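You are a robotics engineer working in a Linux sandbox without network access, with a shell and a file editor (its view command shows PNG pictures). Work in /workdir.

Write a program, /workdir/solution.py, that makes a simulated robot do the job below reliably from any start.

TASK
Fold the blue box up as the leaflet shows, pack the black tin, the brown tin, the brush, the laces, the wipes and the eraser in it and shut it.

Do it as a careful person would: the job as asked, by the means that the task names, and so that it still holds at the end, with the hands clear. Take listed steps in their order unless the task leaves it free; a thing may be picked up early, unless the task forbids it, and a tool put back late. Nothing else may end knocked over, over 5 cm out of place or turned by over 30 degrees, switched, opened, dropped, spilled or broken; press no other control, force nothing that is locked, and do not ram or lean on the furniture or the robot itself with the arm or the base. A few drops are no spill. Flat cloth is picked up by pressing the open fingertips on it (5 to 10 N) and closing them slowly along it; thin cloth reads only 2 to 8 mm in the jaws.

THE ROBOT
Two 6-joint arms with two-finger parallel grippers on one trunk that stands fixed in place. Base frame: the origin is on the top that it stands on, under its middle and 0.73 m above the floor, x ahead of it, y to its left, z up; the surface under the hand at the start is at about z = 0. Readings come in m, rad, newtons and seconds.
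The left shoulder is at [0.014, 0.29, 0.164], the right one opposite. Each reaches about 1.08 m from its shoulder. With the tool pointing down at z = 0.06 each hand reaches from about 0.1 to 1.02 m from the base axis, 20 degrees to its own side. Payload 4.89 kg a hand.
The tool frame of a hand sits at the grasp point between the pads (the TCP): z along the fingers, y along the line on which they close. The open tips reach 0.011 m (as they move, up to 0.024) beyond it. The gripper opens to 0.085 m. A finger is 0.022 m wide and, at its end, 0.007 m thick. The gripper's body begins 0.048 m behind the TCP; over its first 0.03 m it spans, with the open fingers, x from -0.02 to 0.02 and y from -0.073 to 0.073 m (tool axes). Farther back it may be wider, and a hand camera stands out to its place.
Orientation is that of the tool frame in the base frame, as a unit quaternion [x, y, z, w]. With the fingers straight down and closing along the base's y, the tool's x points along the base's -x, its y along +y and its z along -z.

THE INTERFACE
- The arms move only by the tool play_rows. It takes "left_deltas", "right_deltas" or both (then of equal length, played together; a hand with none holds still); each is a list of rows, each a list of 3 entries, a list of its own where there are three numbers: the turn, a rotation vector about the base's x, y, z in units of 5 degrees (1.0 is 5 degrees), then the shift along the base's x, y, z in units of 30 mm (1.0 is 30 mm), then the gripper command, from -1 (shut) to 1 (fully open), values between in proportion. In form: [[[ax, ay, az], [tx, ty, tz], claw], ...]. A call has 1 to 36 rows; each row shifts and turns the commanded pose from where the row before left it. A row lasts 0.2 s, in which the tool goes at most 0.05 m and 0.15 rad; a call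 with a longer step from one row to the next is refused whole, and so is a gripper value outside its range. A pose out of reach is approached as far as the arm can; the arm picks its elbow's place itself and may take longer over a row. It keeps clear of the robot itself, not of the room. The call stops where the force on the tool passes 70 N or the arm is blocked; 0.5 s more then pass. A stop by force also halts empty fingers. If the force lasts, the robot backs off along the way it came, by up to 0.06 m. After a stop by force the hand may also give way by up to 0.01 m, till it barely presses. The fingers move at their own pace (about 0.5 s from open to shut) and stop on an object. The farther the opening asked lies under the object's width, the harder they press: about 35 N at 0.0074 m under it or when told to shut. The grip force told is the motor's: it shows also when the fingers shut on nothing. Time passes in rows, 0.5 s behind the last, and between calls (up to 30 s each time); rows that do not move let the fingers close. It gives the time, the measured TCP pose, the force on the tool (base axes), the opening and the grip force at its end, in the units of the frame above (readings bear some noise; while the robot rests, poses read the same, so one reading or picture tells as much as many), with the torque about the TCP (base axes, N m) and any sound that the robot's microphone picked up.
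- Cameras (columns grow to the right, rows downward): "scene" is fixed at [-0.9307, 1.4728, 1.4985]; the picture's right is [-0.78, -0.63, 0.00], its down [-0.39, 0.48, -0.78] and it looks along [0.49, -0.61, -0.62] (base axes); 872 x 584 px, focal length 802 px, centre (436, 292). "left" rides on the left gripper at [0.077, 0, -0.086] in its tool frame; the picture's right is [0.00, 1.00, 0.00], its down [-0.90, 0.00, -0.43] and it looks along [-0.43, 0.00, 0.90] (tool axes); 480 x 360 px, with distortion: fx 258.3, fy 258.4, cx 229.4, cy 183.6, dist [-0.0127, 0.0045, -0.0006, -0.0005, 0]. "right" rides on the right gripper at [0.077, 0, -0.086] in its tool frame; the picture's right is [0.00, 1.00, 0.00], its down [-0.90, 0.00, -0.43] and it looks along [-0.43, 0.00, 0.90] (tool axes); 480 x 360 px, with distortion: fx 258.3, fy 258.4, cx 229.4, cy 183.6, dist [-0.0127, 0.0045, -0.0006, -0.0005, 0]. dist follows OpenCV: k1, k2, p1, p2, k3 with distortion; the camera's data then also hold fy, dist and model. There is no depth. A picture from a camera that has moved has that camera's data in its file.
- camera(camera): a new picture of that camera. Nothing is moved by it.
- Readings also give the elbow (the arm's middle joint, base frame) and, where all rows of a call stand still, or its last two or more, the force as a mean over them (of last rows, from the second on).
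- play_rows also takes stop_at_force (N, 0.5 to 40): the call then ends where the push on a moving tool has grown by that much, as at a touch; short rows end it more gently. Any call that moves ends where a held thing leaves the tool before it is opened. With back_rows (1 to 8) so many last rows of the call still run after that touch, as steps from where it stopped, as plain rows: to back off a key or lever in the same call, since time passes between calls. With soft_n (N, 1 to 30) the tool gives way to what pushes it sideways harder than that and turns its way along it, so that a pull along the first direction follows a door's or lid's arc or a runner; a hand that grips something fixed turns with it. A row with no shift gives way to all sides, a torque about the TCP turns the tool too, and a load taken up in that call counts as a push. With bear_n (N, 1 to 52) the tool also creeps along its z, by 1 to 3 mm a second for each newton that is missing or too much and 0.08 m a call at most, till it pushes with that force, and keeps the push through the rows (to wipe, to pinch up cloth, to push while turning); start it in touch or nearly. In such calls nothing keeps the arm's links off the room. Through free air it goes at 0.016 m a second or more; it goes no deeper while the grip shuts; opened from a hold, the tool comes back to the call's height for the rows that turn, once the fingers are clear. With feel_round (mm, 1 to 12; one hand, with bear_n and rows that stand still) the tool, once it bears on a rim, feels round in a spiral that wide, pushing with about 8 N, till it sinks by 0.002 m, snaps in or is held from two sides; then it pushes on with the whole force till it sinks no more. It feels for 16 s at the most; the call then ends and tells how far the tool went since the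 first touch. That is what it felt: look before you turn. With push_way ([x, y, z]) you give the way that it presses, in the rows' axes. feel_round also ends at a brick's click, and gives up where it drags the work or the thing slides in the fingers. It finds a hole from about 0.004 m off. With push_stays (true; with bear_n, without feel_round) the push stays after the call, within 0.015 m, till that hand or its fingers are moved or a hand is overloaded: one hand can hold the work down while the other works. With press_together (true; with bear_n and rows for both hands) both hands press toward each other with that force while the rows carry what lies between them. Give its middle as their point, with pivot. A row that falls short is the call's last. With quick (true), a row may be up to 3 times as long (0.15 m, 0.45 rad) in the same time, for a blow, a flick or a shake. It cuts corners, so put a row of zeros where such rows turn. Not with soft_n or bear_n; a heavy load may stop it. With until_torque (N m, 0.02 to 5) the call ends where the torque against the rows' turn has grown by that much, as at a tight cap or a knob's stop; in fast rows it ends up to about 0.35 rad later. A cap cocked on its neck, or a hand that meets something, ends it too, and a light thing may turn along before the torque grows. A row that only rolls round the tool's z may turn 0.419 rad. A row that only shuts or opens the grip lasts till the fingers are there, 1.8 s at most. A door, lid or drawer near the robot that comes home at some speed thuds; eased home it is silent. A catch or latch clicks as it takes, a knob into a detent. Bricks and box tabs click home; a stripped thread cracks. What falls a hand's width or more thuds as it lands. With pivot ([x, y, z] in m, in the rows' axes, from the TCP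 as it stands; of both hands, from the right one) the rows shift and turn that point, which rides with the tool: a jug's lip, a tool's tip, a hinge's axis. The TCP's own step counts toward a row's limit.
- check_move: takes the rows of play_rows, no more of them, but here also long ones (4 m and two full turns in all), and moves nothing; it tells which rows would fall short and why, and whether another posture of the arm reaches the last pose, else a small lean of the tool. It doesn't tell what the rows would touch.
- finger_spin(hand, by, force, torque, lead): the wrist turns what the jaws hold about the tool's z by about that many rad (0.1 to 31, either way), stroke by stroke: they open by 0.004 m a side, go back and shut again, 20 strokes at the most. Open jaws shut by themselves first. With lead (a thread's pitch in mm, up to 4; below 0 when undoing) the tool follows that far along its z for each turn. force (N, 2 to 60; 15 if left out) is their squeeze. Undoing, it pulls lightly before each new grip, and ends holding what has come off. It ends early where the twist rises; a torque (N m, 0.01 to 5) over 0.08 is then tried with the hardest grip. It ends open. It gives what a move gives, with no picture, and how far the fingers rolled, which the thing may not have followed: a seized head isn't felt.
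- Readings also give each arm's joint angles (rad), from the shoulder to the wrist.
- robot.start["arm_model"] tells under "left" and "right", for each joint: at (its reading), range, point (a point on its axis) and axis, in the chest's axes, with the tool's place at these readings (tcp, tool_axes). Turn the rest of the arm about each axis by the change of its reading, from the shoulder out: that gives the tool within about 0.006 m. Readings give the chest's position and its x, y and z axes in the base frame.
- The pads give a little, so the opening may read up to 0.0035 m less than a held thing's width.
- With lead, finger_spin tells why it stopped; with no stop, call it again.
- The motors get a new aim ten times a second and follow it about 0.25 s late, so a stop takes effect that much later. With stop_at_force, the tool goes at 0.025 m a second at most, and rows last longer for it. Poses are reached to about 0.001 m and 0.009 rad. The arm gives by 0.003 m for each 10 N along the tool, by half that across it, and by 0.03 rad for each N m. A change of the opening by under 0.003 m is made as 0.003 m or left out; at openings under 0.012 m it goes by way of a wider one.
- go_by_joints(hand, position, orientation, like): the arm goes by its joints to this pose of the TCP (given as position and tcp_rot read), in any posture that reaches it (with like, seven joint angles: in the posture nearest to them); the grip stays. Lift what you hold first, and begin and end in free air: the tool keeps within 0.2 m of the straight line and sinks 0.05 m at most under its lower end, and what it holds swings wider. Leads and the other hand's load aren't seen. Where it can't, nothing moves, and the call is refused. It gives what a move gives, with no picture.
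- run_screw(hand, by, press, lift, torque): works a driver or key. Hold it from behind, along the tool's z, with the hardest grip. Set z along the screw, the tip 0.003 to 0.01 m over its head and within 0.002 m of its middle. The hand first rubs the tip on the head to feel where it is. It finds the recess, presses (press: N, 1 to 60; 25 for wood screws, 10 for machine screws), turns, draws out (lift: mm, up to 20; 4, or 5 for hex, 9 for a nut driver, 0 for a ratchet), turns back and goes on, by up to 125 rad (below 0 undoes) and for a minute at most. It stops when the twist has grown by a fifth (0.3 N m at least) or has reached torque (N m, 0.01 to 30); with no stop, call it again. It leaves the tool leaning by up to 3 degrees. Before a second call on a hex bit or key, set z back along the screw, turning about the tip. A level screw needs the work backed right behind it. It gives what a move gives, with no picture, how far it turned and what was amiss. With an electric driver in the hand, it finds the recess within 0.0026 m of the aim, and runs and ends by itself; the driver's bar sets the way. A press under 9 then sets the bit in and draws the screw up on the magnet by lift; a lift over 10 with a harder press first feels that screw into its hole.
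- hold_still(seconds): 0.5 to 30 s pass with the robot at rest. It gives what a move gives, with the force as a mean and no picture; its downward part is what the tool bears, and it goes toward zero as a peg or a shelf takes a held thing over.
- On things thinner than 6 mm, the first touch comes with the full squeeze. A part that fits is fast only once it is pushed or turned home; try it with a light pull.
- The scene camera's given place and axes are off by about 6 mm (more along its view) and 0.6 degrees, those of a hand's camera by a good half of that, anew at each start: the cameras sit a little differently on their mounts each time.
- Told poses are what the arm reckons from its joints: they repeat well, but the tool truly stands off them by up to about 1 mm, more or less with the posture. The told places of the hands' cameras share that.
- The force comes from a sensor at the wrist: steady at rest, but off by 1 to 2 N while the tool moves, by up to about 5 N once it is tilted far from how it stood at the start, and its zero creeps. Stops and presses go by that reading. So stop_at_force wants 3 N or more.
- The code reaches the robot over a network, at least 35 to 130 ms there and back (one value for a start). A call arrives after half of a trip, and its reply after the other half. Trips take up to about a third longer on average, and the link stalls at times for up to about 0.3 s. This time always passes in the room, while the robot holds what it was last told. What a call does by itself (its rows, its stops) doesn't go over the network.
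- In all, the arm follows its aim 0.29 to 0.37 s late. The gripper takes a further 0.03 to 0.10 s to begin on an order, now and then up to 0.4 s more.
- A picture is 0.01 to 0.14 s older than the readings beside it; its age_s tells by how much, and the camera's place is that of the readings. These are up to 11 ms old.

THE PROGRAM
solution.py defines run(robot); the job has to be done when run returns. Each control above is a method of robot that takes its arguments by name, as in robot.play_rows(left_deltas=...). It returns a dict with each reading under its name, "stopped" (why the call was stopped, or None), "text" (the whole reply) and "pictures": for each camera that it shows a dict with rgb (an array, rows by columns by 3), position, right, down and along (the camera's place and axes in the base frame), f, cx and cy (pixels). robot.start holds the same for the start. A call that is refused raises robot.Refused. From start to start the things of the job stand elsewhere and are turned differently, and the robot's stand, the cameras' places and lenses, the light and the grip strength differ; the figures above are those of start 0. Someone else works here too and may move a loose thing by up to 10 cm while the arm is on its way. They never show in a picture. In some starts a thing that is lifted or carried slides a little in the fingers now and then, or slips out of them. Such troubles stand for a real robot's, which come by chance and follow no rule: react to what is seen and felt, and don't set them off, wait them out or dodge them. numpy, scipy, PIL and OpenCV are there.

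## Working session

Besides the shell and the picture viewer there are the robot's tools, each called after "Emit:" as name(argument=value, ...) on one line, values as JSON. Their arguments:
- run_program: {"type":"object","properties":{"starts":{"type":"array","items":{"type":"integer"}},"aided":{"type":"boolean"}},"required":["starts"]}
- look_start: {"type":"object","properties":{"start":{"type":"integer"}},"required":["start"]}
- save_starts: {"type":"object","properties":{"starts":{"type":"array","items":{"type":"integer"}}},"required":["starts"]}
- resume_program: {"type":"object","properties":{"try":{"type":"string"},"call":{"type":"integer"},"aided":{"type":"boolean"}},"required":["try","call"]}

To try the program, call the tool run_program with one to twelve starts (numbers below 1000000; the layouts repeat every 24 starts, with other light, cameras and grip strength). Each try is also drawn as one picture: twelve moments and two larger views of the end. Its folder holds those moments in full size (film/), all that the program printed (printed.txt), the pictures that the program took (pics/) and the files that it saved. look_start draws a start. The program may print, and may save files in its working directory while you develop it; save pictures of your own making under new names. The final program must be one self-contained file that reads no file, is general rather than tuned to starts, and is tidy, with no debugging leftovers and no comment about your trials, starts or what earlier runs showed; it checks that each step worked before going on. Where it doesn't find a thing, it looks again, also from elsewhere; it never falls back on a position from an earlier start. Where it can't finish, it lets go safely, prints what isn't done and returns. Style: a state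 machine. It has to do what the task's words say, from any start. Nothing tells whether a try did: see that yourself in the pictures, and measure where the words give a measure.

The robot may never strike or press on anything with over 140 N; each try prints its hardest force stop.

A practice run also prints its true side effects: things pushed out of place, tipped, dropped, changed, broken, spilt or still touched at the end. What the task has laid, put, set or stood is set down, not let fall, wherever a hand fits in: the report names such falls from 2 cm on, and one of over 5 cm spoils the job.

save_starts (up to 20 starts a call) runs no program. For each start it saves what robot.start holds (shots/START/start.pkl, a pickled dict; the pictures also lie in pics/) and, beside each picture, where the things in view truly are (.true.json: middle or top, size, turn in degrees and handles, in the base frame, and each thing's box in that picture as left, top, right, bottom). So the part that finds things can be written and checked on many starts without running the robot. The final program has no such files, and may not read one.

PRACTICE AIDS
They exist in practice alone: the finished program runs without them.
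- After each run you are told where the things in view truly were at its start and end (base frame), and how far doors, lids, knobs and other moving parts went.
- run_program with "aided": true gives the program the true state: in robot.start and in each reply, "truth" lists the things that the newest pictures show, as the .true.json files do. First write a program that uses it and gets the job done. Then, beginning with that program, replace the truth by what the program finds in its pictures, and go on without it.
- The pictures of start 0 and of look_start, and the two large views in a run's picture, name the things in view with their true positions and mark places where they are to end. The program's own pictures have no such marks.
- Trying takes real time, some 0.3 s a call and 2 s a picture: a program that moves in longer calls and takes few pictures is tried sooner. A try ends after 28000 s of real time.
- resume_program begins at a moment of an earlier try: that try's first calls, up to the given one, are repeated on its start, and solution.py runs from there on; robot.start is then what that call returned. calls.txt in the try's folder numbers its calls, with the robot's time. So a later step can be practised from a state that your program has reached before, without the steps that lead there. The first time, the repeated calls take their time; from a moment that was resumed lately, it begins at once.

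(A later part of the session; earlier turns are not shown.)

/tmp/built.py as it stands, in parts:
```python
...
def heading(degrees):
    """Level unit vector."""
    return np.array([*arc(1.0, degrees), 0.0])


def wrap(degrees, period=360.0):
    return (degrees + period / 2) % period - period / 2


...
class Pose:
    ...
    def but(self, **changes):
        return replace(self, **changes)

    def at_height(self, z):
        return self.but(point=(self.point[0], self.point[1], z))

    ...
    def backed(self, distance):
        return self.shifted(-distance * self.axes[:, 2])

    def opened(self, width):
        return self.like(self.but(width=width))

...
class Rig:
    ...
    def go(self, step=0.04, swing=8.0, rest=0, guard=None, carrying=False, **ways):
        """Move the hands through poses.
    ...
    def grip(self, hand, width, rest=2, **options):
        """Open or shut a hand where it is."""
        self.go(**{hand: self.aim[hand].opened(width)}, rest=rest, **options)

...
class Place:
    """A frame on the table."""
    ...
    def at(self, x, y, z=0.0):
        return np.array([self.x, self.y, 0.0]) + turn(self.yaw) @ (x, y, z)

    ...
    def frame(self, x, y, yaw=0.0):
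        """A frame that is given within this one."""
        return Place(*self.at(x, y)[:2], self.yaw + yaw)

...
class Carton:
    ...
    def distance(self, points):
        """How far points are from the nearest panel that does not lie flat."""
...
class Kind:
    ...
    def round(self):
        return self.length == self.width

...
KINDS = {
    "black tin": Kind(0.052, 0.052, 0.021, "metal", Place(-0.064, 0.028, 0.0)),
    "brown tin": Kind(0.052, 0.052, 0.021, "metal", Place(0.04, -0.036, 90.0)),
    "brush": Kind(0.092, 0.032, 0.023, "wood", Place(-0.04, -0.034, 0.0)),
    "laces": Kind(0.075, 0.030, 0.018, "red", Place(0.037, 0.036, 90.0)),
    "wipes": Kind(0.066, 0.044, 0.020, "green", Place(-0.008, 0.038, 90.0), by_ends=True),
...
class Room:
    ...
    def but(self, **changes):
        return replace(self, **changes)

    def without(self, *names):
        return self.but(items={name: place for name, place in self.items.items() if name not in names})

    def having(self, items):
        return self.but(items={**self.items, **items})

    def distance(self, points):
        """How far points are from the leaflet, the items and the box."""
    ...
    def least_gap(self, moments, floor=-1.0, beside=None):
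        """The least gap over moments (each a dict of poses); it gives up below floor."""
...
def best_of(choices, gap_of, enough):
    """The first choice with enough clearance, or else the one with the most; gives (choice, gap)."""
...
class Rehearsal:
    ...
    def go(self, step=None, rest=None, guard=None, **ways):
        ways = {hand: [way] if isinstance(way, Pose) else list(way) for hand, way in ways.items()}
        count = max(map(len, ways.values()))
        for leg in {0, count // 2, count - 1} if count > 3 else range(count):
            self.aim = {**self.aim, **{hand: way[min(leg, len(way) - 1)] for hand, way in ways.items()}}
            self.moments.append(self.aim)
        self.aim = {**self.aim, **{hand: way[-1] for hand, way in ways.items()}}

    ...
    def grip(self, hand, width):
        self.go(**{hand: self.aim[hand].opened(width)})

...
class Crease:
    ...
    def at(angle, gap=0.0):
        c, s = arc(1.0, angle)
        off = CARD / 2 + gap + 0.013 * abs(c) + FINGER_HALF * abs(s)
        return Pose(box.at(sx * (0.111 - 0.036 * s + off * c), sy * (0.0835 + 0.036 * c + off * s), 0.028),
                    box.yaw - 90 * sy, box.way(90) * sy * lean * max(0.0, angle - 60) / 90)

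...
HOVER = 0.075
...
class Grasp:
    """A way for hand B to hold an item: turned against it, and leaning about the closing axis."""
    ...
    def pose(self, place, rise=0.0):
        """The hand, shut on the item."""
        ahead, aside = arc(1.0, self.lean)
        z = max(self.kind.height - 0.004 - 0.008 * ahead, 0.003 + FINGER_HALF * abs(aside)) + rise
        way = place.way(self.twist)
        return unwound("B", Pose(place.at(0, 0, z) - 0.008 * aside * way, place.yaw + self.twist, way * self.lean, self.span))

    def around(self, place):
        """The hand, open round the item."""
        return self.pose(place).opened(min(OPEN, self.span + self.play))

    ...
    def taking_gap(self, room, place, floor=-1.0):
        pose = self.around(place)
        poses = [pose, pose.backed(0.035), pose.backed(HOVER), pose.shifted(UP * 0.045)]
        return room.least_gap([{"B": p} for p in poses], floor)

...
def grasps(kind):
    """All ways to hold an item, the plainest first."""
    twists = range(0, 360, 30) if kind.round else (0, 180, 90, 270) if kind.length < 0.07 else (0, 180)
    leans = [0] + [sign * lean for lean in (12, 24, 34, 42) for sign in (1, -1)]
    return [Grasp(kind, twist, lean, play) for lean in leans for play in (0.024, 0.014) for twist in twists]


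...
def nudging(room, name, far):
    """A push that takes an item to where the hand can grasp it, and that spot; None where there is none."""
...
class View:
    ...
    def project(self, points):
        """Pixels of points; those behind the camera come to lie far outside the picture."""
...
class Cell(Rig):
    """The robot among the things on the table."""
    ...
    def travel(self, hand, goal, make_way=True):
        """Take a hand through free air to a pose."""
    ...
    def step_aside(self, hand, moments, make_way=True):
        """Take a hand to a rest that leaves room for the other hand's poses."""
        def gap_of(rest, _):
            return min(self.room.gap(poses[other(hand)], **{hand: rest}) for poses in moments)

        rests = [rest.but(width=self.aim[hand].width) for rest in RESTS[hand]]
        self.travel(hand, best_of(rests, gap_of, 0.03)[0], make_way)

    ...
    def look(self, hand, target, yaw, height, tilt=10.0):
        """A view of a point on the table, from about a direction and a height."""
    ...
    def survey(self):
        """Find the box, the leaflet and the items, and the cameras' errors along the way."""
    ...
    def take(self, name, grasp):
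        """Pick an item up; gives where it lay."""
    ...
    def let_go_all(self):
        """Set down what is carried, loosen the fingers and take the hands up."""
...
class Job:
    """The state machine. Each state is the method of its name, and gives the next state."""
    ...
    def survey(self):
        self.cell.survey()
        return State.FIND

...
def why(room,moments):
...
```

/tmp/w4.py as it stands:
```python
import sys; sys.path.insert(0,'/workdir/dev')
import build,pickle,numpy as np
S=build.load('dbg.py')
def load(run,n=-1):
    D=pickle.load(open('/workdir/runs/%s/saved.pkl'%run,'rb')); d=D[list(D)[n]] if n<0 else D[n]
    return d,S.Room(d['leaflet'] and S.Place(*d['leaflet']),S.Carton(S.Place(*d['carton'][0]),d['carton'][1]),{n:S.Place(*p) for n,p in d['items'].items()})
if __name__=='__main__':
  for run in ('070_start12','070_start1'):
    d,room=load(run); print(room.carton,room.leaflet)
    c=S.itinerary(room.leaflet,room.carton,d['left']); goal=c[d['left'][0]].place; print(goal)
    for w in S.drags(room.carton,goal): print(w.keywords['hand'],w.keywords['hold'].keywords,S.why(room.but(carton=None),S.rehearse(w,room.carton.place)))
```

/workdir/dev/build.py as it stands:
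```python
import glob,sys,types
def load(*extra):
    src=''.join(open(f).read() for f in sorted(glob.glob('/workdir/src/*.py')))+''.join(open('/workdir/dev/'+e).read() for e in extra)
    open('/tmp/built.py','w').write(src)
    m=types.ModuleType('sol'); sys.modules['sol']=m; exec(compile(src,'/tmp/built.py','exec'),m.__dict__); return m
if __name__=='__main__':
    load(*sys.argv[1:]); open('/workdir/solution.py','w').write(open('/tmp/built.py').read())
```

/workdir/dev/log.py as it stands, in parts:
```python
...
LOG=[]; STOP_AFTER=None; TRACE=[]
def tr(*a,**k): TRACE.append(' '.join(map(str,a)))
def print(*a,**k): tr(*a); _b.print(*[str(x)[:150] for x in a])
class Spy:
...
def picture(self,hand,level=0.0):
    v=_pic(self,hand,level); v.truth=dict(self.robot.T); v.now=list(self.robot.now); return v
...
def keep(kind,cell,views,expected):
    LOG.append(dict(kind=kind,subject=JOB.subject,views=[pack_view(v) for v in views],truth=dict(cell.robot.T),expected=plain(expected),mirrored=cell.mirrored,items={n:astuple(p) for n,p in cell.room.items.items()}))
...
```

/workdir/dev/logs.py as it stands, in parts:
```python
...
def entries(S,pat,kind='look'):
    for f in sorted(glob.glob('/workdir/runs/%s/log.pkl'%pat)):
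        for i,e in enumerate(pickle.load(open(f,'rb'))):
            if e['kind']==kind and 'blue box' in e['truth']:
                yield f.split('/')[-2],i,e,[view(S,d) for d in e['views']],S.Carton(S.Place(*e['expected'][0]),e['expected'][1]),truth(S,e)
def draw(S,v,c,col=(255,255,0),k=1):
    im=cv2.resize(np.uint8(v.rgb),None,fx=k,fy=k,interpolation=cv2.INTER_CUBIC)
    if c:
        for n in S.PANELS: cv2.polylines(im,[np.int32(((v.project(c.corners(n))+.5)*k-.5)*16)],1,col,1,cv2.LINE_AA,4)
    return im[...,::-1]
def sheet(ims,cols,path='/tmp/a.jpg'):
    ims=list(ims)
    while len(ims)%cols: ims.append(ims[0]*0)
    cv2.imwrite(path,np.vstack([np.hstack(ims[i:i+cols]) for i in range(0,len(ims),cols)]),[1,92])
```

```bash
cd /workdir && for s in 15 4; do echo == $s; awk '/fold tabs/{f=1} f' runs/070_start$s/trace.txt | grep "WT:\|fold \|slide\|click" | cut -c1-210 | grep -v "look" ; done; grep -n "?\|park \|reach" runs/070_start21/trace.txt | cut -c1-330 | head -20
```

```text
== 15
[488 t862] fold tabs
   498 lock_fron 17 A*(196 65 -9.0 y-84 l14 w30) d(0.2 -0.5 14.0) F(-4 5 44) w31.3 B(187 -46 66.0 y6 l0 w30) d(0.6 0.3 0.5) F(0 0 4) w29.9 RFE:92 FW:91 WT:8 LFE:92 IW:73 
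   499 ease 6 A*(196 65 -9.0 y-84 l14 w30) d(0.3 -0.5 14.0) F(-4 5 44) w31.3 B(187 -46 58.0 y6 l0 w30) d(0.7 1.1 2.3) F(-2 1 8) w29.9 WT:10 IW:84 
   503 ease  A*(196 65 -9.0 y-84 l14 w30) d(0.4 -0.6 14.0) F(-4 5 44) w31.3 B*(187 -46 44.0 y6 l0 w30) d(0.8 1.3 4.0) F(1 0 14) w30.7 WT:11 IW:107 
   505 ease 5 A*(196 65 -9.0 y-84 l14 w30) d(0.5 -0.7 14.0) F(-4 5 43) w31.3 B(187 -46 38.0 y6 l0 w30) d(0.8 1.2 5.6) F(0 -0 18) w31.9 WT:13 IW:113 
   509 ease 6 A*(196 65 -9.0 y-84 l14 w30) d(0.7 -0.8 14.0) F(-3 5 43) w31.3 B(187 -46 32.0 y6 l0 w30) d(0.8 1.1 5.9) F(0 -1 19) w32.8 WT:16 IW:122 
   517 ease 4 A*(196 64 5.9 y-84 l14 w30) d(-0.0 0.0 0.0) F(0 1 5) w28.7 B(190 -74 28.0 y6 l0 w22) d(0.4 0.8 3.1) F(-1 2 8) w24.1 WT:19 IW:127 
   518 ease 4 A*(196 64 5.9 y-84 l14 w30) d(-0.0 0.0 0.0) F(0 1 5) w28.7 B(190 -74 26.0 y6 l0 w18) d(0.4 1.2 3.9) F(1 3 11) w20.9 WT:26 
   519 ease 4 A*(196 64 5.9 y-84 l14 w30) d(-0.0 0.0 0.0) F(0 1 5) w28.7 B(190 -74 24.0 y6 l0 w14) d(0.5 0.9 3.9) F(3 1 10) w16.5 WT:40 IW:124 
   520 ease 4 A*(196 64 5.9 y-84 l14 w30) d(0.1 0.0 0.0) F(0 1 5) w28.7 B(190 -71 20.5 y6 l0 w7) d(0.9 -1.5 4.9) F(0 -8 17) w9.9 WT:55 IW:122 
   521 ease  A*(196 64 5.9 y-84 l14 w30) d(0.1 0.4 0.0) F(1 2 5) w28.7 B*(190 -71 20.5 y6 l0 w7) d(0.9 -1.6 4.5) F(1 -9 15) w9.6 WT:58 IW:121 
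   522 ease  A*(196 64 5.9 y-84 l14 w30) d(0.1 0.5 0.0) F(1 2 5) w28.7 B*(190 -71 20.5 y6 l0 w7) d(0.9 -1.6 4.4) F(1 -9 15) w9.3 WT:59 
   526 lift_off 3 A(196 64 100.0 y-84 l14 w30) d(0.6 0.4 -1.0) F(1 1 1) w28.7 B*(190 -71 20.5 y6 l0 w7) d(0.7 -0.1 4.1) F(1 -5 14) w9.3 WT:60 LS:88 
   529 press 15 A(281 -55 41.0 y-174 l20 w0) d(2.6 0.7 17.3) F(-2 14 46) w0.0 B*(190 -71 20.5 y6 l0 w7) d(0.8 -0.5 1.7) F(2 -7 6) w9.9 RFE:90 FW:90 WT:81 LFE:90 IW:99 click, click
   530 press  A*(281 -55 41.0 y-174 l20 w0) d(2.6 0.2 17.0) F(-2 13 44) w0.0 B*(190 -71 20.5 y6 l0 w7) d(0.7 -0.4 1.5) F(3 -5 5) w9.9 WT:83 IW:97 box 203 17 3 
   533 press 17 A(280 -53 38.0 y-174 l20 w0) d(2.5 0.7 15.3) F(-4 10 42) w0.0 B*(190 -71 20.5 y6 l0 w7) d(0.1 -0.9 1.4) F(2 -6 5) w10.4 WT:85 IW:96 
   534 press  A*(280 -53 38.0 y-174 l20 w0) d(2.8 -0.2 14.5) F(-3 8 40) w0.0 B*(190 -71 20.5 y6 l0 w7) d(0.4 -0.9 1.1) F(1 -4 3) w10.4 WT:90 IW:91 box 205 16 3 
   537 let_go 3 B(190 -71 20.9 y6 l0 w30) d(-0.1 0.2 -0.1) F(0 0 0) w29.9 WT:88 
[548 t979] slide far wing
   556 let_go 3 B(221 -140 35.0 y15 l0 w30) d(0.2 0.9 0.3) F(1 0 0) w29.6 WT:86 
[567 t1007] fold far wing
[597 t1066] fold near wing
[627 t1129] slide flap
   635 let_go 3 B(220 -173 35.0 y0 l0 w30) d(0.4 0.2 0.2) F(1 1 0) w29.6 WT:84 
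[646 t1157] fold flap
[760 t1337] fold lid
   775 shut_lid 6 A(222 135 174.4 y-1 l40 w0) d(0.2 -0.8 0.4) F(2 -2 -1) w3.2 WT:83 LID:4 FLAP:81 box 220 -88 2 
   780 shut_lid 3 B(260 -173 35.0 y-1 l0 w30) d(0.3 -0.3 0.8) F(0 1 0) w29.6 WT:81 
== 4
[357 t643] fold tabs
   367 lock_fron 17 A*(195 66 -9.0 y-82 l14 w30) d(1.0 -0.7 13.0) F(-5 5 41) w33.9 B(190 -45 66.0 y8 l0 w30) d(-0.4 0.5 0.9) F(-1 -2 4) w30.0 RFE:92 IW:73 FW:91 WT:9 LFE:92 
   368 ease 6 A*(195 66 -9.0 y-82 l14 w30) d(1.1 -0.7 13.0) F(-5 5 40) w33.9 B(190 -45 58.0 y8 l0 w30) d(-0.5 1.2 2.0) F(-2 -0 7) w30.4 IW:84 WT:10 
   374 ease 5 A*(195 66 -9.0 y-82 l14 w30) d(1.2 -0.8 13.0) F(-5 5 40) w33.9 B(190 -45 38.0 y8 l0 w30) d(0.0 1.0 5.4) F(-1 -4 18) w34.3 IW:111 WT:12 
   377 ease 6 A*(195 66 -9.0 y-82 l14 w30) d(1.2 -0.9 13.0) F(-5 5 40) w33.9 B(190 -45 32.0 y8 l0 w30) d(0.1 1.0 5.1) F(-3 -4 18) w35.5 IW:119 WT:15 
   380 ease  A*(195 66 -9.0 y-82 l14 w30) d(1.3 -0.9 13.0) F(-4 5 40) w33.9 B*(190 -45 32.0 y8 l0 w30) d(0.6 0.2 0.3) F(1 -2 4) w30.8 IW:124 WT:12 
   382 ease 4 A*(195 66 -9.0 y-82 l14 w30) d(1.3 -0.9 12.9) F(-4 5 40) w33.9 B(194 -73 28.0 y8 l0 w22) d(0.3 0.5 2.5) F(2 -3 9) w26.5 WT:16 
   385 ease 4 A*(195 66 -9.0 y-82 l14 w30) d(1.4 -1.0 12.9) F(-4 4 40) w33.9 B(194 -73 26.0 y8 l0 w18) d(0.3 0.6 2.5) F(2 -3 10) w22.6 WT:24 
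   386 ease  A*(195 66 -9.0 y-82 l14 w30) d(1.5 -1.0 12.9) F(-4 4 40) w33.9 B*(194 -73 26.0 y8 l0 w18) d(0.3 0.4 2.0) F(2 -3 9) w22.2 IW:127 WT:26 
   388 ease 4 A*(195 66 -9.0 y-82 l14 w30) d(1.5 -1.0 12.9) F(-4 4 40) w33.9 B(194 -73 24.0 y8 l0 w14) d(0.1 0.6 2.3) F(1 -4 10) w19.1 IW:126 WT:33 
   389 ease  A*(195 66 -9.0 y-82 l14 w30) d(1.5 -1.0 12.9) F(-4 4 40) w33.9 B*(194 -73 24.0 y8 l0 w14) d(0.4 0.3 1.6) F(2 -4 8) w18.3 WT:36 
   391 ease 4 A*(195 66 -9.0 y-82 l14 w30) d(1.5 -1.0 12.9) F(-4 4 40) w33.9 B(194 -70 20.5 y8 l0 w7) d(0.7 -1.9 3.0) F(3 -12 14) w12.5 IW:123 WT:50 
   392 ease  A*(195 66 -9.0 y-82 l14 w30) d(1.5 -0.9 12.9) F(-4 4 40) w33.9 B*(194 -70 20.5 y8 l0 w7) d(0.6 -2.2 2.7) F(5 -13 12) w12.1 WT:52 
   393 ease  A*(195 66 -9.0 y-82 l14 w30) d(1.5 -0.9 12.9) F(-4 5 40) w33.9 B*(194 -70 20.5 y8 l0 w7) d(0.6 -2.3 2.5) F(5 -13 12) w11.7 IW:121 WT:54 
   397 lift_off 3 A(195 66 100.0 y-82 l14 w30) d(0.2 -0.5 -8.4) F(-0 -0 -2) w30.0 WT:57 LS:88 box 201 18 2 
   399 lock_fron 17 A(287 -50 100.0 y-172 l20 w0) d(0.2 -0.0 0.1) F(0 -0 0) w0.0 RS:88 IW:120 WT:59 
   401 press 15 A(284 -51 41.0 y-172 l20 w0) d(3.0 0.7 16.2) F(-4 10 45) w0.0 RS:89 IW:94 FW:90 WT:86 LS:89 box 202 19 4 click, click
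   402 press  A*(284 -51 41.0 y-172 l20 w0) d(3.2 0.8 15.8) F(-3 9 43) w0.0 IW:90 WT:91 
   406 press  A*(284 -48 38.0 y-172 l20 w0) d(3.3 -0.0 13.6) F(-2 7 38) w0.0 IW:86 WT:94 
   409 let_go 3 B(193 -70 22.2 y8 l0 w30) d(0.4 -0.2 -0.0) F(0 0 -0) w30.0 WT:93 
[420 t768] slide far wing
   428 let_go 3 B(221 -140 35.0 y15 l0 w30) d(0.2 0.5 0.8) F(-0 0 -0) w30.0 WT:91 
[439 t796] fold far wing
[469 t857] fold near wing
[499 t920] slide flap
   507 let_go 3 B(220 -173 35.0 y0 l0 w30) d(-0.1 0.7 0.1) F(0 -0 -1) w30.0 WT:89 
[518 t949] fold flap
[632 t1137] fold lid
   648 shut_lid 3 A(218 132 180.3 y-0 l40 w70) d(-0.1 -0.1 -0.5) F(1 -2 -0) w71.0 WT:88 LID:-1 FLAP:55 
   652 shut_lid 3 B(258 -170 35.0 y-0 l0 w30) d(0.6 0.2 0.3) F(1 -0 -0) w30.0 IW:92 WT:87 
17:[32 t50] park far side
30:[46 t94] park far side
42:[60 t116] park far side
45:      ? 64 left hand would fall short: row 1 (row 1: the arm would meet the robot's body; short by 0.005 m and 0.0 rad; no clear posture reaches the last pose from here; it does with the tool turned by [0.192, 0.175, 0.0] rad about the base axes)
46:park (wipes): the wipes is out of reach
68:[94 t162] park far side
75:      ! left hand out of reach, approached as far as the arm can: row 1 (row 1: the arm would meet the robot's body; short by 0.012 m and 0.0 rad) / left joints allow a turn about the tool's z of: [2.967, -2.967]
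76:park (wipes): a pose was out of reach
117:[177 t306] park far side
122:      ? 185 left hand would fall short: row 1 (row 1: the arm would meet the robot's body; short by 0.005 m and 0.0 rad; no clear posture reaches the last pose from here; it does with the tool turned by [0.192, 0.175, 0.0] rad about the base axes)
123:park (wipes): the wipes is out of reach
145:[215 t368] park far side
148:      ? 219 left hand would fall short: row 1 (row 1: the arm would meet the robot's body; short by 0.005 m and 0.0 rad; no clear posture reaches the last pose from here; it does with the tool turned by [0.192, 0.175, 0.0] rad about the base axes)
149:park (wipes): the wipes is out of reach
171:[249 t420] park far side
174:      ? 253 left hand would fall short: row 1 (row 1: the arm would meet the robot's body; short by 0.005 m and 0.0 rad; no clear posture reaches the last pose from here; it does with the tool turned by [0.192, 0.175, 0.0] rad about the base axes)
175:park (wipes): the wipes is out of reach
197:[283 t471] park far side
200:      ? 287 left hand would fall short: row 1 (row 1: the arm would meet the robot's body; short by 0.005 m and 0.0 rad; no clear posture reaches the last pose from here; it does with the tool turned by [0.192, 0.175, 0.0] rad about the base axes)
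201:park (wipes): the wipes is out of reach
```

```bash
cd /workdir && sed -n '42,46p;68,76p;117,122p' runs/070_start21/trace.txt | cut -c1-160; cat > /tmp/w6.py <<'E'
import sys; sys.path.insert(0,'/tmp')
from w4 import *
d,room=load('070_start21',-1); print(room.items['wipes'],room.leaflet)
k=S.KINDS['wipes']; o=room.without('wipes'); p=room.items['wipes']
for g in S.grasps(k):
    gap=g.taking_gap(o,p)
    if gap>-.004: print(g.twist,g.lean,g.play,round(gap,4),S.why(o,[{'B':g.around(p)}]))
print(S.nudging(room,'wipes',d['far']))
R=pickle.load(open('/workdir/runs/064_start9/reach.pkl','rb')); print(len(R),R[0])
E
python /tmp/w6.py
```

```text
[60 t116] park far side
   62 travel 36 B(25 -225 70.8 y50 l42 w85) d(0.2 -0.7 1.2) F(0 -0 0) w85.3 
    see wipes score 0.68 off(1.0 -1.8 -0.4) err(0.1 0.3 -0.8)
      ? 64 left hand would fall short: row 1 (row 1: the arm would meet the robot's body; short by 0.005 m and 0.0 rad; no clear posture reaches the last pose f
park (wipes): the wipes is out of reach
[94 t162] park far side
   96 travel 14 B(26 -227 70.8 y50 l42 w85) d(0.2 -0.5 0.7) F(0 -1 0) w85.3 
    see wipes score 0.69 off(0.4 0.0 0.2) err(0.2 0.6 -0.2)
   99 take 2 B(6 -250 37.4 y50 l42 w85) d(0.2 0.2 -0.5) F(0 -0 0) w85.3 
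   100 take 6 B(-6 -265 15.1 y50 l42 w85) d(0.8 1.5 2.3) F(0 -0 0) w85.3 
   101 take 3 B(-10 -270 8.2 y50 l42 w54) d(1.0 1.6 2.7) F(0 0 2) w64.9 
   102 take 3 B(-10 -270 48.2 y50 l42 w54) d(1.1 1.4 -36.3) F(0 -0 -0) w64.9 
      ! left hand out of reach, approached as far as the arm can: row 1 (row 1: the arm would meet the robot's body; short by 0.012 m and 0.0 rad) / left joints
park (wipes): a pose was out of reach
[177 t306] park far side
   179 travel 16 B(280 -290 200.0 y90 l0 w0) d(-0.4 -0.6 0.0) F(0 0 -0) w0.0 
   181 travel 11 A(270 310 240.0 y-90 l0 w0) d(0.1 -0.2 0.3) F(-0 -1 0) w0.0 
   183 travel 17 B(24 -227 70.8 y50 l42 w85) d(-0.1 -0.2 0.1) F(0 0 0) w85.3 
    see wipes score 0.67 off(1.4 0.0 0.2) err(0.9 1.3 -0.2)
      ? 185 left hand would fall short: row 1 (row 1: the arm would meet the robot's body; short by 0.005 m and 0.0 rad; no clear posture reaches the last pose 
Place(x=np.float64(-0.007199999999999707), y=np.float64(-0.2650000000000075), yaw=np.float64(-39.75000000000001)) Place(x=np.float64(-0.1549999999999998), y=np.float64(0.08100000000000046), yaw=185)
270 -34 0.024 0.0041 (0.0058, 'B', 'reach', 0, 1)
270 -34 0.014 0.0041 (0.0058, 'B', 'reach', 0, 1)
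90 42 0.024 0.0109 (0.0109, 'B', 'guard', 0, 1)
90 42 0.014 0.0097 (0.0097, 'B', 'guard', 0, 1)
270 -42 0.024 0.003 (0.0046, 'B', 'reach', 0, 1)
270 -42 0.014 0.003 (0.0046, 'B', 'reach', 0, 1)
(functools.partial(<function nudge at 0x7f64b0782980>, start=Pose(point=array([-0.0405, -0.305 ,  0.012 ]), yaw=np.float64(230.25), lean=array([ 0., 30.,  0.]), width=0.0, offset=(0.0, 0.0)), stroke=array([0.0307, 0.0369, 0.    ])), Place(x=np.float64(0.018377560079223695), y=np.float64(-0.23424632671706913), yaw=np.float64(-39.75000000000001)))
700 ((0.053034731664844625, -0.05433391378674057, np.float64(0.14)), 192.53307312740094, (np.float64(0.0), np.float64(0.0), np.float64(0.0)), 0.075, 4, 'every row is in reach')
```

```bash
cd /workdir && ls runs/057_start0 runs/062_start2; grep -n -i "slip\|left the tool" runs/057_start0/printed.txt runs/062_start*/printed.txt | cut -c1-260 | grep -v "lift_off\|let_go" | head; grep -n "held thing" -B1 runs/070*/trace.txt | grep -v "held thing" | grep -v "^--" | awk '{print $3}' | sort | uniq -c; grep -h " put \| take " runs/070*/trace.txt | awk '{print $2,$3}' | sort | uniq -c | sort -rn | head -12;  grep -H "    see " runs/070*/trace.txt | awk '{ if (match($0,/off\([^)]*\)/)) { s=substr($0,RSTART+4,RLENGTH-5); split(s,a," "); if (a[1]*a[1]+a[2]*a[2]>9 || a[3]*a[3]>9) print } }' | cut -c1-140
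```

```text
runs/057_start0:
calls.txt
film
film.png
log.pkl
pics
printed.txt
saved.pkl
solution.py

runs/062_start2:
calls.txt
film
film.png
log.pkl
pics
printed.txt
saved.pkl
solution.py
runs/057_start0/printed.txt:10:    call 50 play_rows stopped in row 3 (right hand): the held thing left the tool; the commanded pose is now the measured one None
runs/057_start0/printed.txt:11:park (brown tin): stopped in row 3 (right hand): the held thing left the tool; the commanded pose is now the measured one
runs/057_start0/printed.txt:17:    call 86 play_rows stopped in row 10 (right hand): the held thing left the tool; the commanded pose is now the measured one None
runs/057_start0/printed.txt:18:park (brown tin): stopped in row 10 (right hand): the held thing left the tool; the commanded pose is now the measured one
runs/057_start0/printed.txt:30:    call 148 play_rows stopped in row 4 (right hand): the held thing left the tool; the commanded pose is now the measured one None
runs/057_start0/printed.txt:31:park (eraser): stopped in row 4 (right hand): the held thing left the tool; the commanded pose is now the measured one
runs/057_start0/printed.txt:39:    call 213 play_rows stopped in row 3 (left hand): the held thing left the tool; the commanded pose is now the measured one None
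runs/057_start0/printed.txt:44:    call 262 play_rows stopped in row 3 (right hand): the held thing left the tool; the commanded pose is now the measured one None
runs/057_start0/printed.txt:57:    call 415 play_rows stopped in row 3 (left hand): the held thing left the tool; the commanded pose is now the measured one None
runs/057_start0/printed.txt:60:    call 442 play_rows stopped in row 3 (left hand): the held thing left the tool; the commanded pose is now the measured one None
      3 ease
     58 lift_off
      4 shut_lid
      1 travel
    155 take 2
    107 take 3
     85 put 5
     85 put 3
     53 take 7
     37 put 8
     35 take 6
     26 put 14
     12 put 9
     12 put 15
runs/070_start15/trace.txt:    see brush score 0.60 off(5.0 -10.0 -15.8) err(-1.1 0.4 0.0)
runs/070_start18/trace.txt:    see brush score 0.71 off(4.1 -0.8 -4.8) err(0.6 1.1 0.5)
runs/070_start19/trace.txt:    see laces score 0.72 off(-4.3 -2.8 -0.5) err(0.8 -1.0 0.3)
runs/070_start19/trace.txt:    see laces score 0.83 off(2.1 2.2 0.6) err(0.8 -2.1 0.6)
runs/070_start3/trace.txt:    see brush score 0.33 off(-35.2 18.9 1.8) err(15.4 6.4 0.8)
runs/070_start3/trace.txt:    see brush score 0.64 off(-15.8 -5.4 -0.6) err(-0.4 1.0 0.2)
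runs/070_start3/trace.txt:    see brush score 0.60 off(-17.1 -6.0 -0.6) err(-1.7 0.4 0.2)
runs/070_start4/trace.txt:    see brush score 0.50 off(3.1 -0.3 0.0) err(0.8 0.1 0.0)
runs/070_start4/trace.txt:    see laces score 0.62 off(-1.3 2.8 -2.1) err(0.6 0.4 -2.1)
runs/070_start6/trace.txt:    see brush score 0.57 off(-2.8 -3.5 -4.8) err(-2.6 2.1 0.3)
runs/070_start6/trace.txt:    see brush score 0.61 off(-10.4 -3.5 19.7) err(-3.4 2.0 0.0)
```

```bash
cd /workdir
cat > dev/x6.py <<'E'

def run(robot):
    global JOB
    JOB=Job(Spy(robot)); c=JOB.cell; c.survey(); JOB.far=.42; base=dict(KINDS); rng=np.random.default_rng(1)
    def update():
        for n,k in base.items():
            t=c.robot.T.get(n)
            if not t: continue
            h=t['foot_top_z'][1]-t['foot_top_z'][0]
            KINDS[n]=k if abs(h-k.height)<.003 else replace(k,width=k.height,height=k.width)
            c.room=c.room.having({n:Place(t['centre'][0],t['centre'][1],wrap(t['yaw'],180))})
    Cell.see_item=lambda self,name,place:place
    try:
      for rnd in range(2):
        for name in base:
          try:
            update(); k=KINDS[name]; t=c.robot.T[name]; others=c.room.without(name)
            if 'tin' in name and rnd and t['tilt']>20: continue
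            gs=[g for g in grasps(k) if (abs(g.lean)==42 if k.round else g.twist%180==0 and abs(g.lean)<13)]
            g,gap=best_of(gs,lambda g,f:g.taking_gap(others,c.room.items[name],f),.008)
            if gap<.004: tr('no grasp',name); continue
            spots=[Place(x,y,0) for x in np.arange(.22,.41,.03) for y in np.arange(-.42,-.14,.03)]
            spots.sort(key=lambda p:-others.distance(np.array([p.at(0,0,.01)]))[0])
            def flip(p,yaw,s):
                q=g.pose(p.frame(0,0,yaw),.045).opened(g.span-.012)
                return q,(q.but(lean=-np.array(q.lean)*72/42) if k.round else q.but(lean=heading(q.yaw+90*s)*66))
            ch=[flip(p,yaw,s) for p in spots[:4] for yaw in rng.permutation(range(0,360,30)) for s in(1,-1)]
            (q,f),gap=best_of(ch,lambda qf,fl:others.least_gap([{'B':qf[0]},{'B':qf[1].opened(.085)}],fl),.006)
            if gap<0: tr('no flip',name,gap); continue
            c.step_aside('A',[{'B':g.pose(c.room.items[name],HOVER)}]); c.take(name,g); c.travel('B',q); c.go(B=f); c.room=c.room.but(load=None); c.grip('B',.085,rest=4); c.go(B=[c.aim['B'].at_height(.14)]); c.go(B=c.aim['B'].but(lean=(0,0,0)))
            vs=[c.look('B',q.point,yaw,.3) for yaw in (0,90,180)]; update()
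            t=c.robot.T[name]; _b.print(name,t['tilt'],t['foot_top_z'],np.round((np.array(t['centre'])-q.point)[:2]*1e3))
            p=c.room.items[name]; g2=Grasp(KINDS[name],0); hov=g2.around(p).backed(HOVER)
            if c.room.gap(B=hov)>.004: c.travel('B',hov); vs.append(c.picture('B'))
            JOB.subject=name; keep('fallen',c,vs,c.room.carton); LOG[-1]['near']=tuple(q.point)
          except (Trouble,robot.Refused) as e: tr(name,e); c.let_go_all()
    finally:
        open('trace.txt','w').write('\n'.join(TRACE)); pickle.dump(LOG,open('log.pkl','wb'))
E
python dev/build.py dbg.py log.py x6.py
```

```text
(no output)
```

Emit:
run_program(starts=[4,10,12], aided=true)

```text
start 4: the program ran to its end; ended at 277 s after 154 calls; force stops 0; side effects: brush was let fall 4 cm into its place; laces was let fall 4 cm into its place; eraser was let fall 3 cm into its place; picture: runs/071_start4/film.png
truly, at the start (base frame, m): blue box middle [0.128, 0.231, 0.002], turned 14.0 degrees; black tin middle [0.181, -0.053, 0.011], turned -160.0 degrees; brown tin middle [0.355, 0.066, 0.011], turned -156.0 degrees; brush middle [0.09, -0.074, 0.012], turned -78.0 degrees; laces middle [0.026, -0.193, 0.009], turned -35.0 degrees; wipes middle [0.279, -0.067, 0.01], turned -164.0 degrees; eraser middle [0.193, -0.154, 0.009], turned -116.0 degrees; leaflet middle [0.451, 0.359, 0.133], turned -83.0 degrees; finished boot middle [0.637, -0.36, 0.045], turned -82.0 degrees
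truly, at the end (base frame, m): blue box middle [0.128, 0.231, 0.002], turned 14.0 degrees; black tin middle [0.181, -0.053, 0.011], turned -160.0 degrees; blue box inside top [0.127, 0.233, 0.003], turned 14.0 degrees; brown tin middle [0.355, 0.066, 0.011], turned -156.0 degrees; brush middle [0.425, -0.437, 0.016], turned 25.0 degrees; laces middle [0.4, -0.236, 0.009], turned 0.0 degrees; wipes middle [0.244, -0.364, 0.01], turned -60.0 degrees; eraser middle [0.247, -0.177, 0.009], turned -121.0 degrees; leaflet middle [0.451, 0.359, 0.133], turned -83.0 degrees; blue box right side middle [0.257, 0.264, 0.002], turned to 0.0 degrees (shut 90.0, open 0.0); blue box right back ear middle [0.23, 0.373, 0.002], turned to 0.0 degrees (shut 90.0, open 0.0); blue box inner wall middle [0.17, 0.064, 0.002], turned to -0.0 degrees (shut 90.0, open 0.0); blue box wall top middle [0.162, 0.093, 0.002], turned to -0.0 degrees (shut 90.0, open 0.0); blue box right front ear middle [0.284, 0.154, 0.002], turned to -0.0 degrees (shut 90.0, open 0.0); blue box back wall middle [0.1, 0.341, 0.002], turned to -0.0 degrees (shut 90.0, open 0.0); blue box right lid wing middle [0.192, 0.479, 0.002], turned to 0.0 degrees (shut 90.0, open 0.0)
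truly, parts that move: blue box right side turns from 90 (shut) to 0 (open) degrees: 0 at the start, 0 to 0 on the way, 0 at the end; blue box right front ear turns from 90 (shut) to 0 (open) degrees: -0 at the start, -0 to -0 on the way, -0 at the end; blue box inner wall turns from 90 (shut) to 0 (open) degrees: -0 at the start, -0 to -0 on the way, -0 at the end; blue box front wall turns from 90 (shut) to 0 (open) degrees: -0 at the start, -0 to -0 on the way, -0 at the end; blue box wall top turns from 90 (shut) to 0 (open) degrees: -0 at the start, -0 to -0 on the way, -0 at the end; blue box left front ear turns from 90 (shut) to 0 (open) degrees: -0 at the start, -0 to -0 on the way, -0 at the end; blue box left side turns from 90 (shut) to 0 (open) degrees: 0 at the start, 0 to 0 on the way, 0 at the end; blue box back wall turns from 90 (shut) to 0 (open) degrees: -0 at the start, -0 to -0 on the way, -0 at the end
brush 83 [-0.001, 0.033] [ 27. -16.]
laces 0 [0.0, 0.018] [-11.  -4.]
laces 0 [0.0, 0.018] [0. 4.]
wipes 0 [0.0, 0.02] [-6. -4.]
eraser 0 [0.0, 0.018] [-3.  3.]

start 10: the program ran to its end; ended at 258 s after 138 calls; force stops 0; side effects: wipes was let fall 4 cm into its place; eraser was let fall 4 cm into its place; picture: runs/071_start10/film.png
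truly, at the start (base frame, m): blue box middle [0.161, 0.227, 0.002], turned -23.0 degrees; black tin middle [0.096, -0.03, 0.011], turned -118.0 degrees; blue box inside top [0.162, 0.228, 0.003], turned -23.0 degrees; brown tin middle [0.286, -0.197, 0.011], turned 37.0 degrees; brush middle [0.087, -0.136, 0.012], turned -178.0 degrees; laces middle [0.223, -0.051, 0.009], turned 98.0 degrees; wipes middle [0.192, -0.148, 0.01], turned 36.0 degrees; eraser middle [0.406, -0.102, 0.009], turned 126.0 degrees; leaflet middle [0.493, 0.163, 0.133], turned -88.0 degrees; finished boot middle [0.637, -0.36, 0.045], turned -82.0 degrees; blue box right back ear middle [0.328, 0.279, 0.002], turned to 0.0 degrees (shut 90.0, open 0.0); blue box right side middle [0.284, 0.175, 0.002], turned to 0.0 degrees (shut 90.0, open 0.0); blue box right lid wing middle [0.362, 0.386, 0.002], turned to 0.0 degrees (shut 90.0, open 0.0); blue box right front ear middle [0.24, 0.071, 0.002], turned to -0.0 degrees (shut 90.0, open 0.0)
truly, at the end (base frame, m): blue box middle [0.161, 0.227, 0.002], turned -23.0 degrees; black tin middle [0.096, -0.03, 0.011], turned -118.0 degrees; blue box inside top [0.162, 0.228, 0.003], turned -23.0 degrees; brown tin middle [0.286, -0.197, 0.011], turned 37.0 degrees; brush middle [0.397, -0.414, 0.016], turned 79.0 degrees; laces middle [0.223, -0.051, 0.009], turned 98.0 degrees; wipes middle [0.246, -0.364, 0.01], turned 121.0 degrees; eraser middle [0.398, -0.149, 0.009], turned -123.0 degrees; blue box right back ear middle [0.328, 0.279, 0.002], turned to 0.0 degrees (shut 90.0, open 0.0); blue box back wall middle [0.205, 0.331, 0.002], turned to -0.0 degrees (shut 90.0, open 0.0); blue box right front ear middle [0.24, 0.071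, 0.002], turned to -0.0 degrees (shut 90.0, open 0.0); blue box right lid wing middle [0.362, 0.386, 0.002], turned to 0.0 degrees (shut 90.0, open 0.0); blue box lid middle [0.247, 0.431, 0.002], turned to 0.0 degrees (shut 90.0, open 0.0); blue box right side middle [0.284, 0.175, 0.002], turned to 0.0 degrees (shut 90.0, open 0.0); leaflet middle [0.493, 0.163, 0.133], turned -88.0 degrees; finished boot middle [0.637, -0.36, 0.045], turned -82.0 degrees
truly, parts that move: blue box right back ear turns from 90 (shut) to 0 (open) degrees: 0 at the start, 0 to 0 on the way, 0 at the end; blue box right side turns from 90 (shut) to 0 (open) degrees: 0 at the start, 0 to 0 on the way, 0 at the end; blue box right lid wing turns from 90 (shut) to 0 (open) degrees: 0 at the start, 0 to 0 on the way, 0 at the end; blue box right front ear turns from 90 (shut) to 0 (open) degrees: -0 at the start, -0 to -0 on the way, -0 at the end; blue box front wall turns from 90 (shut) to 0 (open) degrees: -0 at the start, -0 to -0 on the way, -0 at the end; blue box wall top turns from 90 (shut) to 0 (open) degrees: -0 at the start, -0 to -0 on the way, -0 at the end; blue box inner wall turns from 90 (shut) to 0 (open) degrees: -0 at the start, -0 to -0 on the way, -0 at the end; blue box left front ear turns from 90 (shut) to 0 (open) degrees: -0 at the start, -0 to -0 on the way, -0 at the end
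brush 83 [-0.001, 0.033] [-5. 10.]
brush 90 [0.0, 0.032] [-3.  6.]
wipes 0 [0.0, 0.02] [-4. -4.]
eraser 0 [0.0, 0.018] [-2.  1.]

start 12: the program ran to its end; ended at 288 s after 162 calls; force stops 0; side effects: wipes was let fall 4 cm into its place; eraser was let fall 4 cm into its place; picture: runs/071_start12/film.png
truly, at the start (base frame, m): blue box middle [0.153, 0.222, 0.002], turned 10.0 degrees; black tin middle [0.191, -0.249, 0.011], turned 104.0 degrees; blue box inside top [0.152, 0.224, 0.003], turned 10.0 degrees; brown tin middle [0.222, -0.036, 0.011], turned 23.0 degrees; brush middle [0.395, -0.119, 0.012], turned -66.0 degrees; laces middle [0.094, -0.055, 0.009], turned -126.0 degrees; wipes middle [0.321, -0.014, 0.01], turned -115.0 degrees; leaflet middle [0.573, 0.177, 0.133], turned -73.0 degrees; finished boot middle [0.637, -0.41, 0.045], turned -82.0 degrees; blue box right back ear middle [0.264, 0.356, 0.002], turned to 0.0 degrees (shut 90.0, open 0.0); blue box right lid wing middle [0.235, 0.465, 0.002], turned to 0.0 degrees (shut 90.0, open 0.0); blue box front wall middle [0.172, 0.111, 0.002], turned to -0.0 degrees (shut 90.0, open 0.0); blue box back wall middle [0.133, 0.334, 0.002], turned to -0.0 degrees (shut 90.0, open 0.0); blue box wall top middle [0.177, 0.081, 0.002], turned to -0.0 degrees (shut 90.0, open 0.0)
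truly, at the end (base frame, m): blue box middle [0.153, 0.222, 0.002], turned 10.0 degrees; black tin middle [0.191, -0.249, 0.011], turned 104.0 degrees; blue box inside top [0.152, 0.224, 0.003], turned 10.0 degrees; brown tin middle [0.222, -0.036, 0.011], turned 23.0 degrees; brush middle [0.405, -0.425, 0.016], turned 64.0 degrees; laces middle [0.094, -0.055, 0.009], turned -126.0 degrees; wipes middle [0.394, -0.149, 0.01], turned -90.0 degrees; eraser middle [0.309, -0.298, 0.009], turned 29.0 degrees; blue box right back ear middle [0.264, 0.356, 0.002], turned to 0.0 degrees (shut 90.0, open 0.0); blue box right side middle [0.284, 0.245, 0.002], turned to 0.0 degrees (shut 90.0, open 0.0); blue box back wall middle [0.133, 0.334, 0.002], turned to -0.0 degrees (shut 90.0, open 0.0); blue box right lid wing middle [0.235, 0.465, 0.002], turned to 0.0 degrees (shut 90.0, open 0.0); blue box inner wall middle [0.182, 0.052, 0.002], turned to -0.0 degrees (shut 90.0, open 0.0); blue box right front ear middle [0.303, 0.134, 0.002], turned to -0.0 degrees (shut 90.0, open 0.0); blue box lid middle [0.115, 0.44, 0.002], turned to 0.0 degrees (shut 90.0, open 0.0); blue box wall top middle [0.177, 0.081, 0.002], turned to -0.0 degrees (shut 90.0, open 0.0)
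truly, parts that move: blue box right back ear turns from 90 (shut) to 0 (open) degrees: 0 at the start, 0 to 0 on the way, 0 at the end; blue box right lid wing turns from 90 (shut) to 0 (open) degrees: 0 at the start, 0 to 0 on the way, 0 at the end; blue box front wall turns from 90 (shut) to 0 (open) degrees: -0 at the start, -0 to -0 on the way, -0 at the end; blue box back wall turns from 90 (shut) to 0 (open) degrees: -0 at the start, -0 to -0 on the way, -0 at the end; blue box wall top turns from 90 (shut) to 0 (open) degrees: -0 at the start, -0 to -0 on the way, -0 at the end; blue box right front ear turns from 90 (shut) to 0 (open) degrees: -0 at the start, -0 to -0 on the way, -0 at the end; blue box right side turns from 90 (shut) to 0 (open) degrees: 0 at the start, 0 to 0 on the way, 0 at the end; blue box inner wall turns from 90 (shut) to 0 (open) degrees: -0 at the start, -0 to -0 on the way, -0 at the end
brush 83 [-0.001, 0.033] [-5.  9.]
wipes 0 [0.0, 0.02] [-7.  0.]
eraser 0 [0.0, 0.018] [-1.  2.]
brush 83 [-0.001, 0.033] [ 5. -5.]
wipes 0 [0.0, 0.02] [-6.  1.]
```

```bash
cd /workdir && cat > /tmp/w7.py <<'E'
import sys; sys.path.insert(0,'/workdir/dev')
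import build,logs,pickle,numpy as np,cv2
S=build.load('dbg.py')
def crop(v,p,k=3,r=60):
    px=v.project(np.array([p]))[0]; im=logs.draw(S,v,None,k=1)
    M=np.float32([[k,0,-k*(px[0]-r)],[0,k,-k*(px[1]-r)]]); return cv2.warpAffine(np.ascontiguousarray(im),M,(int(2*r*k),int(2*r*k)),flags=cv2.INTER_CUBIC)
if __name__=='__main__':
  ims=[]
  for run,i,e,vs,exp,tr in logs.entries(S,'071*','fallen'):
    c=e['truth'][e['subject']]['centre']
    if e['subject']=='brush': ims+=[crop(vs[1],c,1.6,50),crop(vs[-1],c,1,80)]; print(e['truth']['brush'])
    else: ims.append(crop(vs[-1],c,1,80))
  logs.sheet(ims,7)
E
python /tmp/w7.py
```

```text
{'name': 'brush', 'centre': [0.395, -0.41, 0.016], 'size': [0.092, 0.032, 0.023], 'yaw': -151.0, 'tilt': 83, 'foot_top_z': [-0.001, 0.033]}
{'name': 'brush', 'centre': [0.397, -0.414, 0.016], 'size': [0.092, 0.032, 0.023], 'yaw': 79.0, 'tilt': 90, 'foot_top_z': [0.0, 0.032]}
{'name': 'brush', 'centre': [0.395, -0.411, 0.016], 'size': [0.092, 0.032, 0.023], 'yaw': 30.0, 'tilt': 83, 'foot_top_z': [-0.001, 0.033]}
{'name': 'brush', 'centre': [0.405, -0.425, 0.016], 'size': [0.092, 0.032, 0.023], 'yaw': 64.0, 'tilt': 83, 'foot_top_z': [-0.001, 0.033]}
{'name': 'brush', 'centre': [0.425, -0.437, 0.016], 'size': [0.092, 0.032, 0.023], 'yaw': 25.0, 'tilt': 83, 'foot_top_z': [-0.001, 0.033]}
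```

View /tmp/a.jpg

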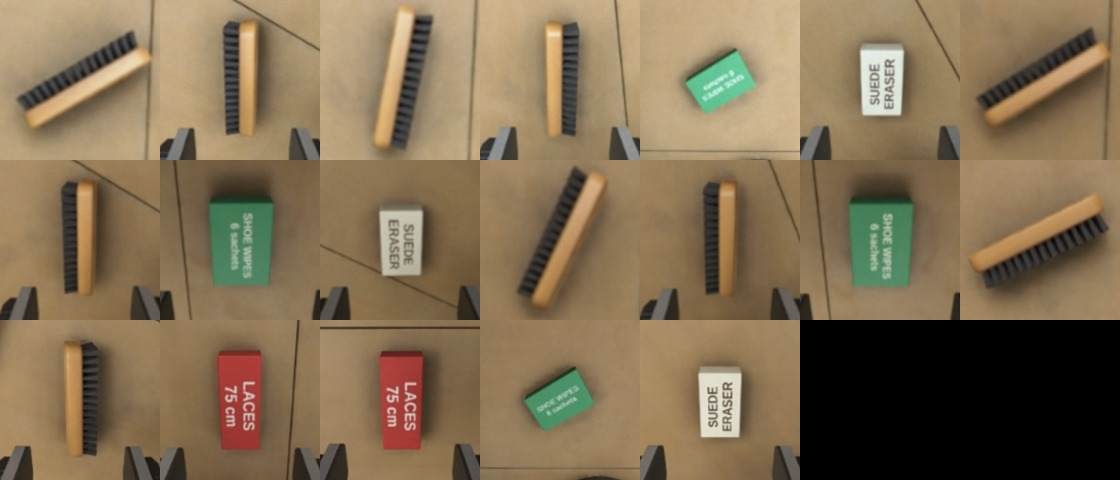

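```bash
cd /workdir && cp -r src /tmp/src_070 && grep -n "KINDS\[\|Room(" src/*.py | cut -c1-190; cat dev/sim.py dev/fake.py
```

```text
src/c_room.py:131:        gaps += [item_distance(points, KINDS[name], place) for name, place in self.items.items()]
src/c_room.py:139:        under = [KINDS[name].height for name, lying in self.items.items()
src/c_room.py:140:                 if item_distance(kind.rim(place), KINDS[name], lying).min() < -0.002]
src/d_plans.py:433:    return room.carton.angle("wall top") > 60 and inside_gap(room.carton.place, KINDS[name], room.items[name]) > -0.003
src/d_plans.py:438:    kind, box, others = KINDS[name], room.carton.place, Room(items=room.without(name).items)
src/d_plans.py:465:    choices = [(grasp, way) for grasp in grasps(KINDS[name]) for way in grasp.into(slot)]
src/d_plans.py:474:    return room.but(carton=course[name]).having({n: box.frame(*astuple(KINDS[n].slot)) for n in before})
src/d_plans.py:485:    kind, others, then = KINDS[name], room.without(name), when_packing(room, course, name).without(name)
src/d_plans.py:513:    kind, place, others = KINDS[name], room.items[name], room.without(name)
src/d_plans.py:638:    room, names, course, settled = Room(leaflet), list(names), {}, None
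src/d_plans.py:656:        self.grid, room = Grid((-0.2, -0.7), (0.7, 0.7), 0.005), Room(leaflet)
src/e_sight.py:391:    kind, most = KINDS[TINS[0]], -1.0
src/e_sight.py:409:    for name in sorted(names, key=lambda name: COLOURS.index(KINDS[name].colour)):
src/e_sight.py:410:        kind = KINDS[name]
src/e_sight.py:411:        free = Room(room.leaflet, None, {**others, **found}).distance(grid.points(0.01).reshape(-1, 3)) > 0.01
src/f_cell.py:18:        self.room = Room()
src/f_cell.py:120:        self.room = Room(carton=carton)
src/f_cell.py:124:        self.room = Room(find_leaflet(views), carton)
src/f_cell.py:166:        return seen and replace(seen, yaw=place.yaw + (0.0 if KINDS[name].round else wrap(seen.yaw - place.yaw, 180)))
src/f_cell.py:170:        return self.find_near(self.picture("B", self.room.without(name).level(KINDS[name], place)), name, place)
"""offline dry run of the whole job on a kinematic stand-in (vision replaced by expectation)"""
import sys,time; sys.path.insert(0,'/workdir/dev')
import build,data,fake,numpy as np
S=build.load('dbg.py')
def dry(s,verbose=False):
    r=data.R(data.survey(s)[1]); rob=fake.Fake(None); job=S.Job(rob); c=job.cell
    def measured(h): return c.aim[h] if getattr(c,'on',0) else S.Rig.measured(c,h)
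    c.measured=measured; c.on=1
    c.picture=lambda *a,**k:None; c.glance=lambda *a:None
    req=c.require
    c.require=lambda cond,why: req(cond,why) if any(k in why for k in('free way','room')) else None
    def survey():
        c.go(**{h:c.aim[h].at_height(.38) for h in 'AB'}); c.go(A=S.sighting('A',(.22,.2),0,.52,22),B=S.sighting('B',(.22,-.2),0,.52,22))
        c.room=S.Room(carton=S.Carton(S.truebox(r)))
        for v in S.SURVEY: c.look(*v)
        c.room=S.Room(S.trueleaflet(r),c.room.carton,S.trueitems(r))
        if verbose: c.see_box(c.room.carton,height=.4)
    c.survey=survey
    tr=c.travel
    def travel(hand,goal,make_way=True):
        st=c.aim[hand].like(goal); o=c.aim[S.other(hand)]
        try: return tr(hand,goal,make_way)
        except S.Trouble:
            P=lambda p:'(%.3f %.3f %.3f y%.0f l%.0f w%.3f)'%(*p.point,p.yaw,np.linalg.norm(p.lean),p.width)
            still={S.other(hand):o}; keep=c.aim; c.aim={hand:st,**still}
            res=[(c.room.least_gap(c.steps({hand:w},.025,12.),-1,o),w) for w in S.routes(hand,st,goal)]; g,w=max(res,key=lambda r:r[0])
            print('   ',hand,P(st),P(goal),'other',P(o),'load',bool(c.room.load),'ends %.4f %.4f best %.4f'%(c.room.gap(o,**{hand:st}),c.room.gap(**{hand:goal}),g),S.why(c.room,[{**m,**still} for m in c.steps({hand:w},.025,12.)]))
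            c.aim=keep; raise
    c.travel=travel
    S.fit_carton=lambda v,e,*a,**k:(e,1.0); S.judge=lambda v,e,*a,**k:(e,None)
    c.find_near=lambda v,n,p:p; S.panel_angle=lambda v,k,n:k.angle(n); c.holds=lambda:c.room.load is not None
    job.recover=lambda:S.State.DONE
    t=time.time(); job.run(); print(s,'left',job.left[:1],'calls',rob.calls,'rows',rob.n,'%.0fs'%(time.time()-t),flush=True)
for s in eval(sys.argv[1]): dry(s,True)
import numpy as np
from scipy.spatial.transform import Rotation as R
class Fake:
    """kinematic stand-in"""
    class Refused(Exception): pass
    def __init__(s,T):
        s.T=T; s.p={'left':np.array([.5,.15,.3]),'right':np.array([.49,-.27,.3])}; s.r={k:R.from_quat([0,1,0,0]) for k in s.p}; s.w={k:.085 for k in s.p}; s.yaw={k:0. for k in s.p}; s.n=0; s.calls=0
        s.start=s.rep()
    def rep(s):
        d=dict(stopped=None,text='',truth=s.T,heard='')
        for k in s.p:
            d.update({k+'_position':s.p[k].copy(),k+'_tcp_rot':s.r[k].as_quat(),k+'_grip_width':s.w[k],k+'_contact_force':np.zeros(3),k+'_joint angles':[0,0,0,0,0,0,s.yaw[k]*(1 if k=='left' else -1)]})
        return d
    def play_rows(s,left_deltas=None,right_deltas=None,**kw):
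        s.calls+=1; s.n+=len(left_deltas or right_deltas)
        for k,rows in(('left',left_deltas),('right',right_deltas)):
            for a,t,c in rows or []:
                assert np.linalg.norm(a)*5<=8.594 and np.linalg.norm(t)*.03<=.05,(a,t)
                s.p[k]=s.p[k]+np.array(t)*.03; s.r[k]=R.from_rotvec(np.array(a)*5,degrees=True)*s.r[k]; s.w[k]=(c+1)/2*.085; s.yaw[k]+=np.radians(a[2]*5)*(-1 if k=='left' else 1)*(-1 if k=='left' else 1)*(1)
        return s.rep()
    def check_move(s,**k): return dict(text='every row is in reach')
    def hold_still(s,seconds): return s.rep()
    def camera(s,camera): return dict(pictures={camera:{}},truth=s.T)
```

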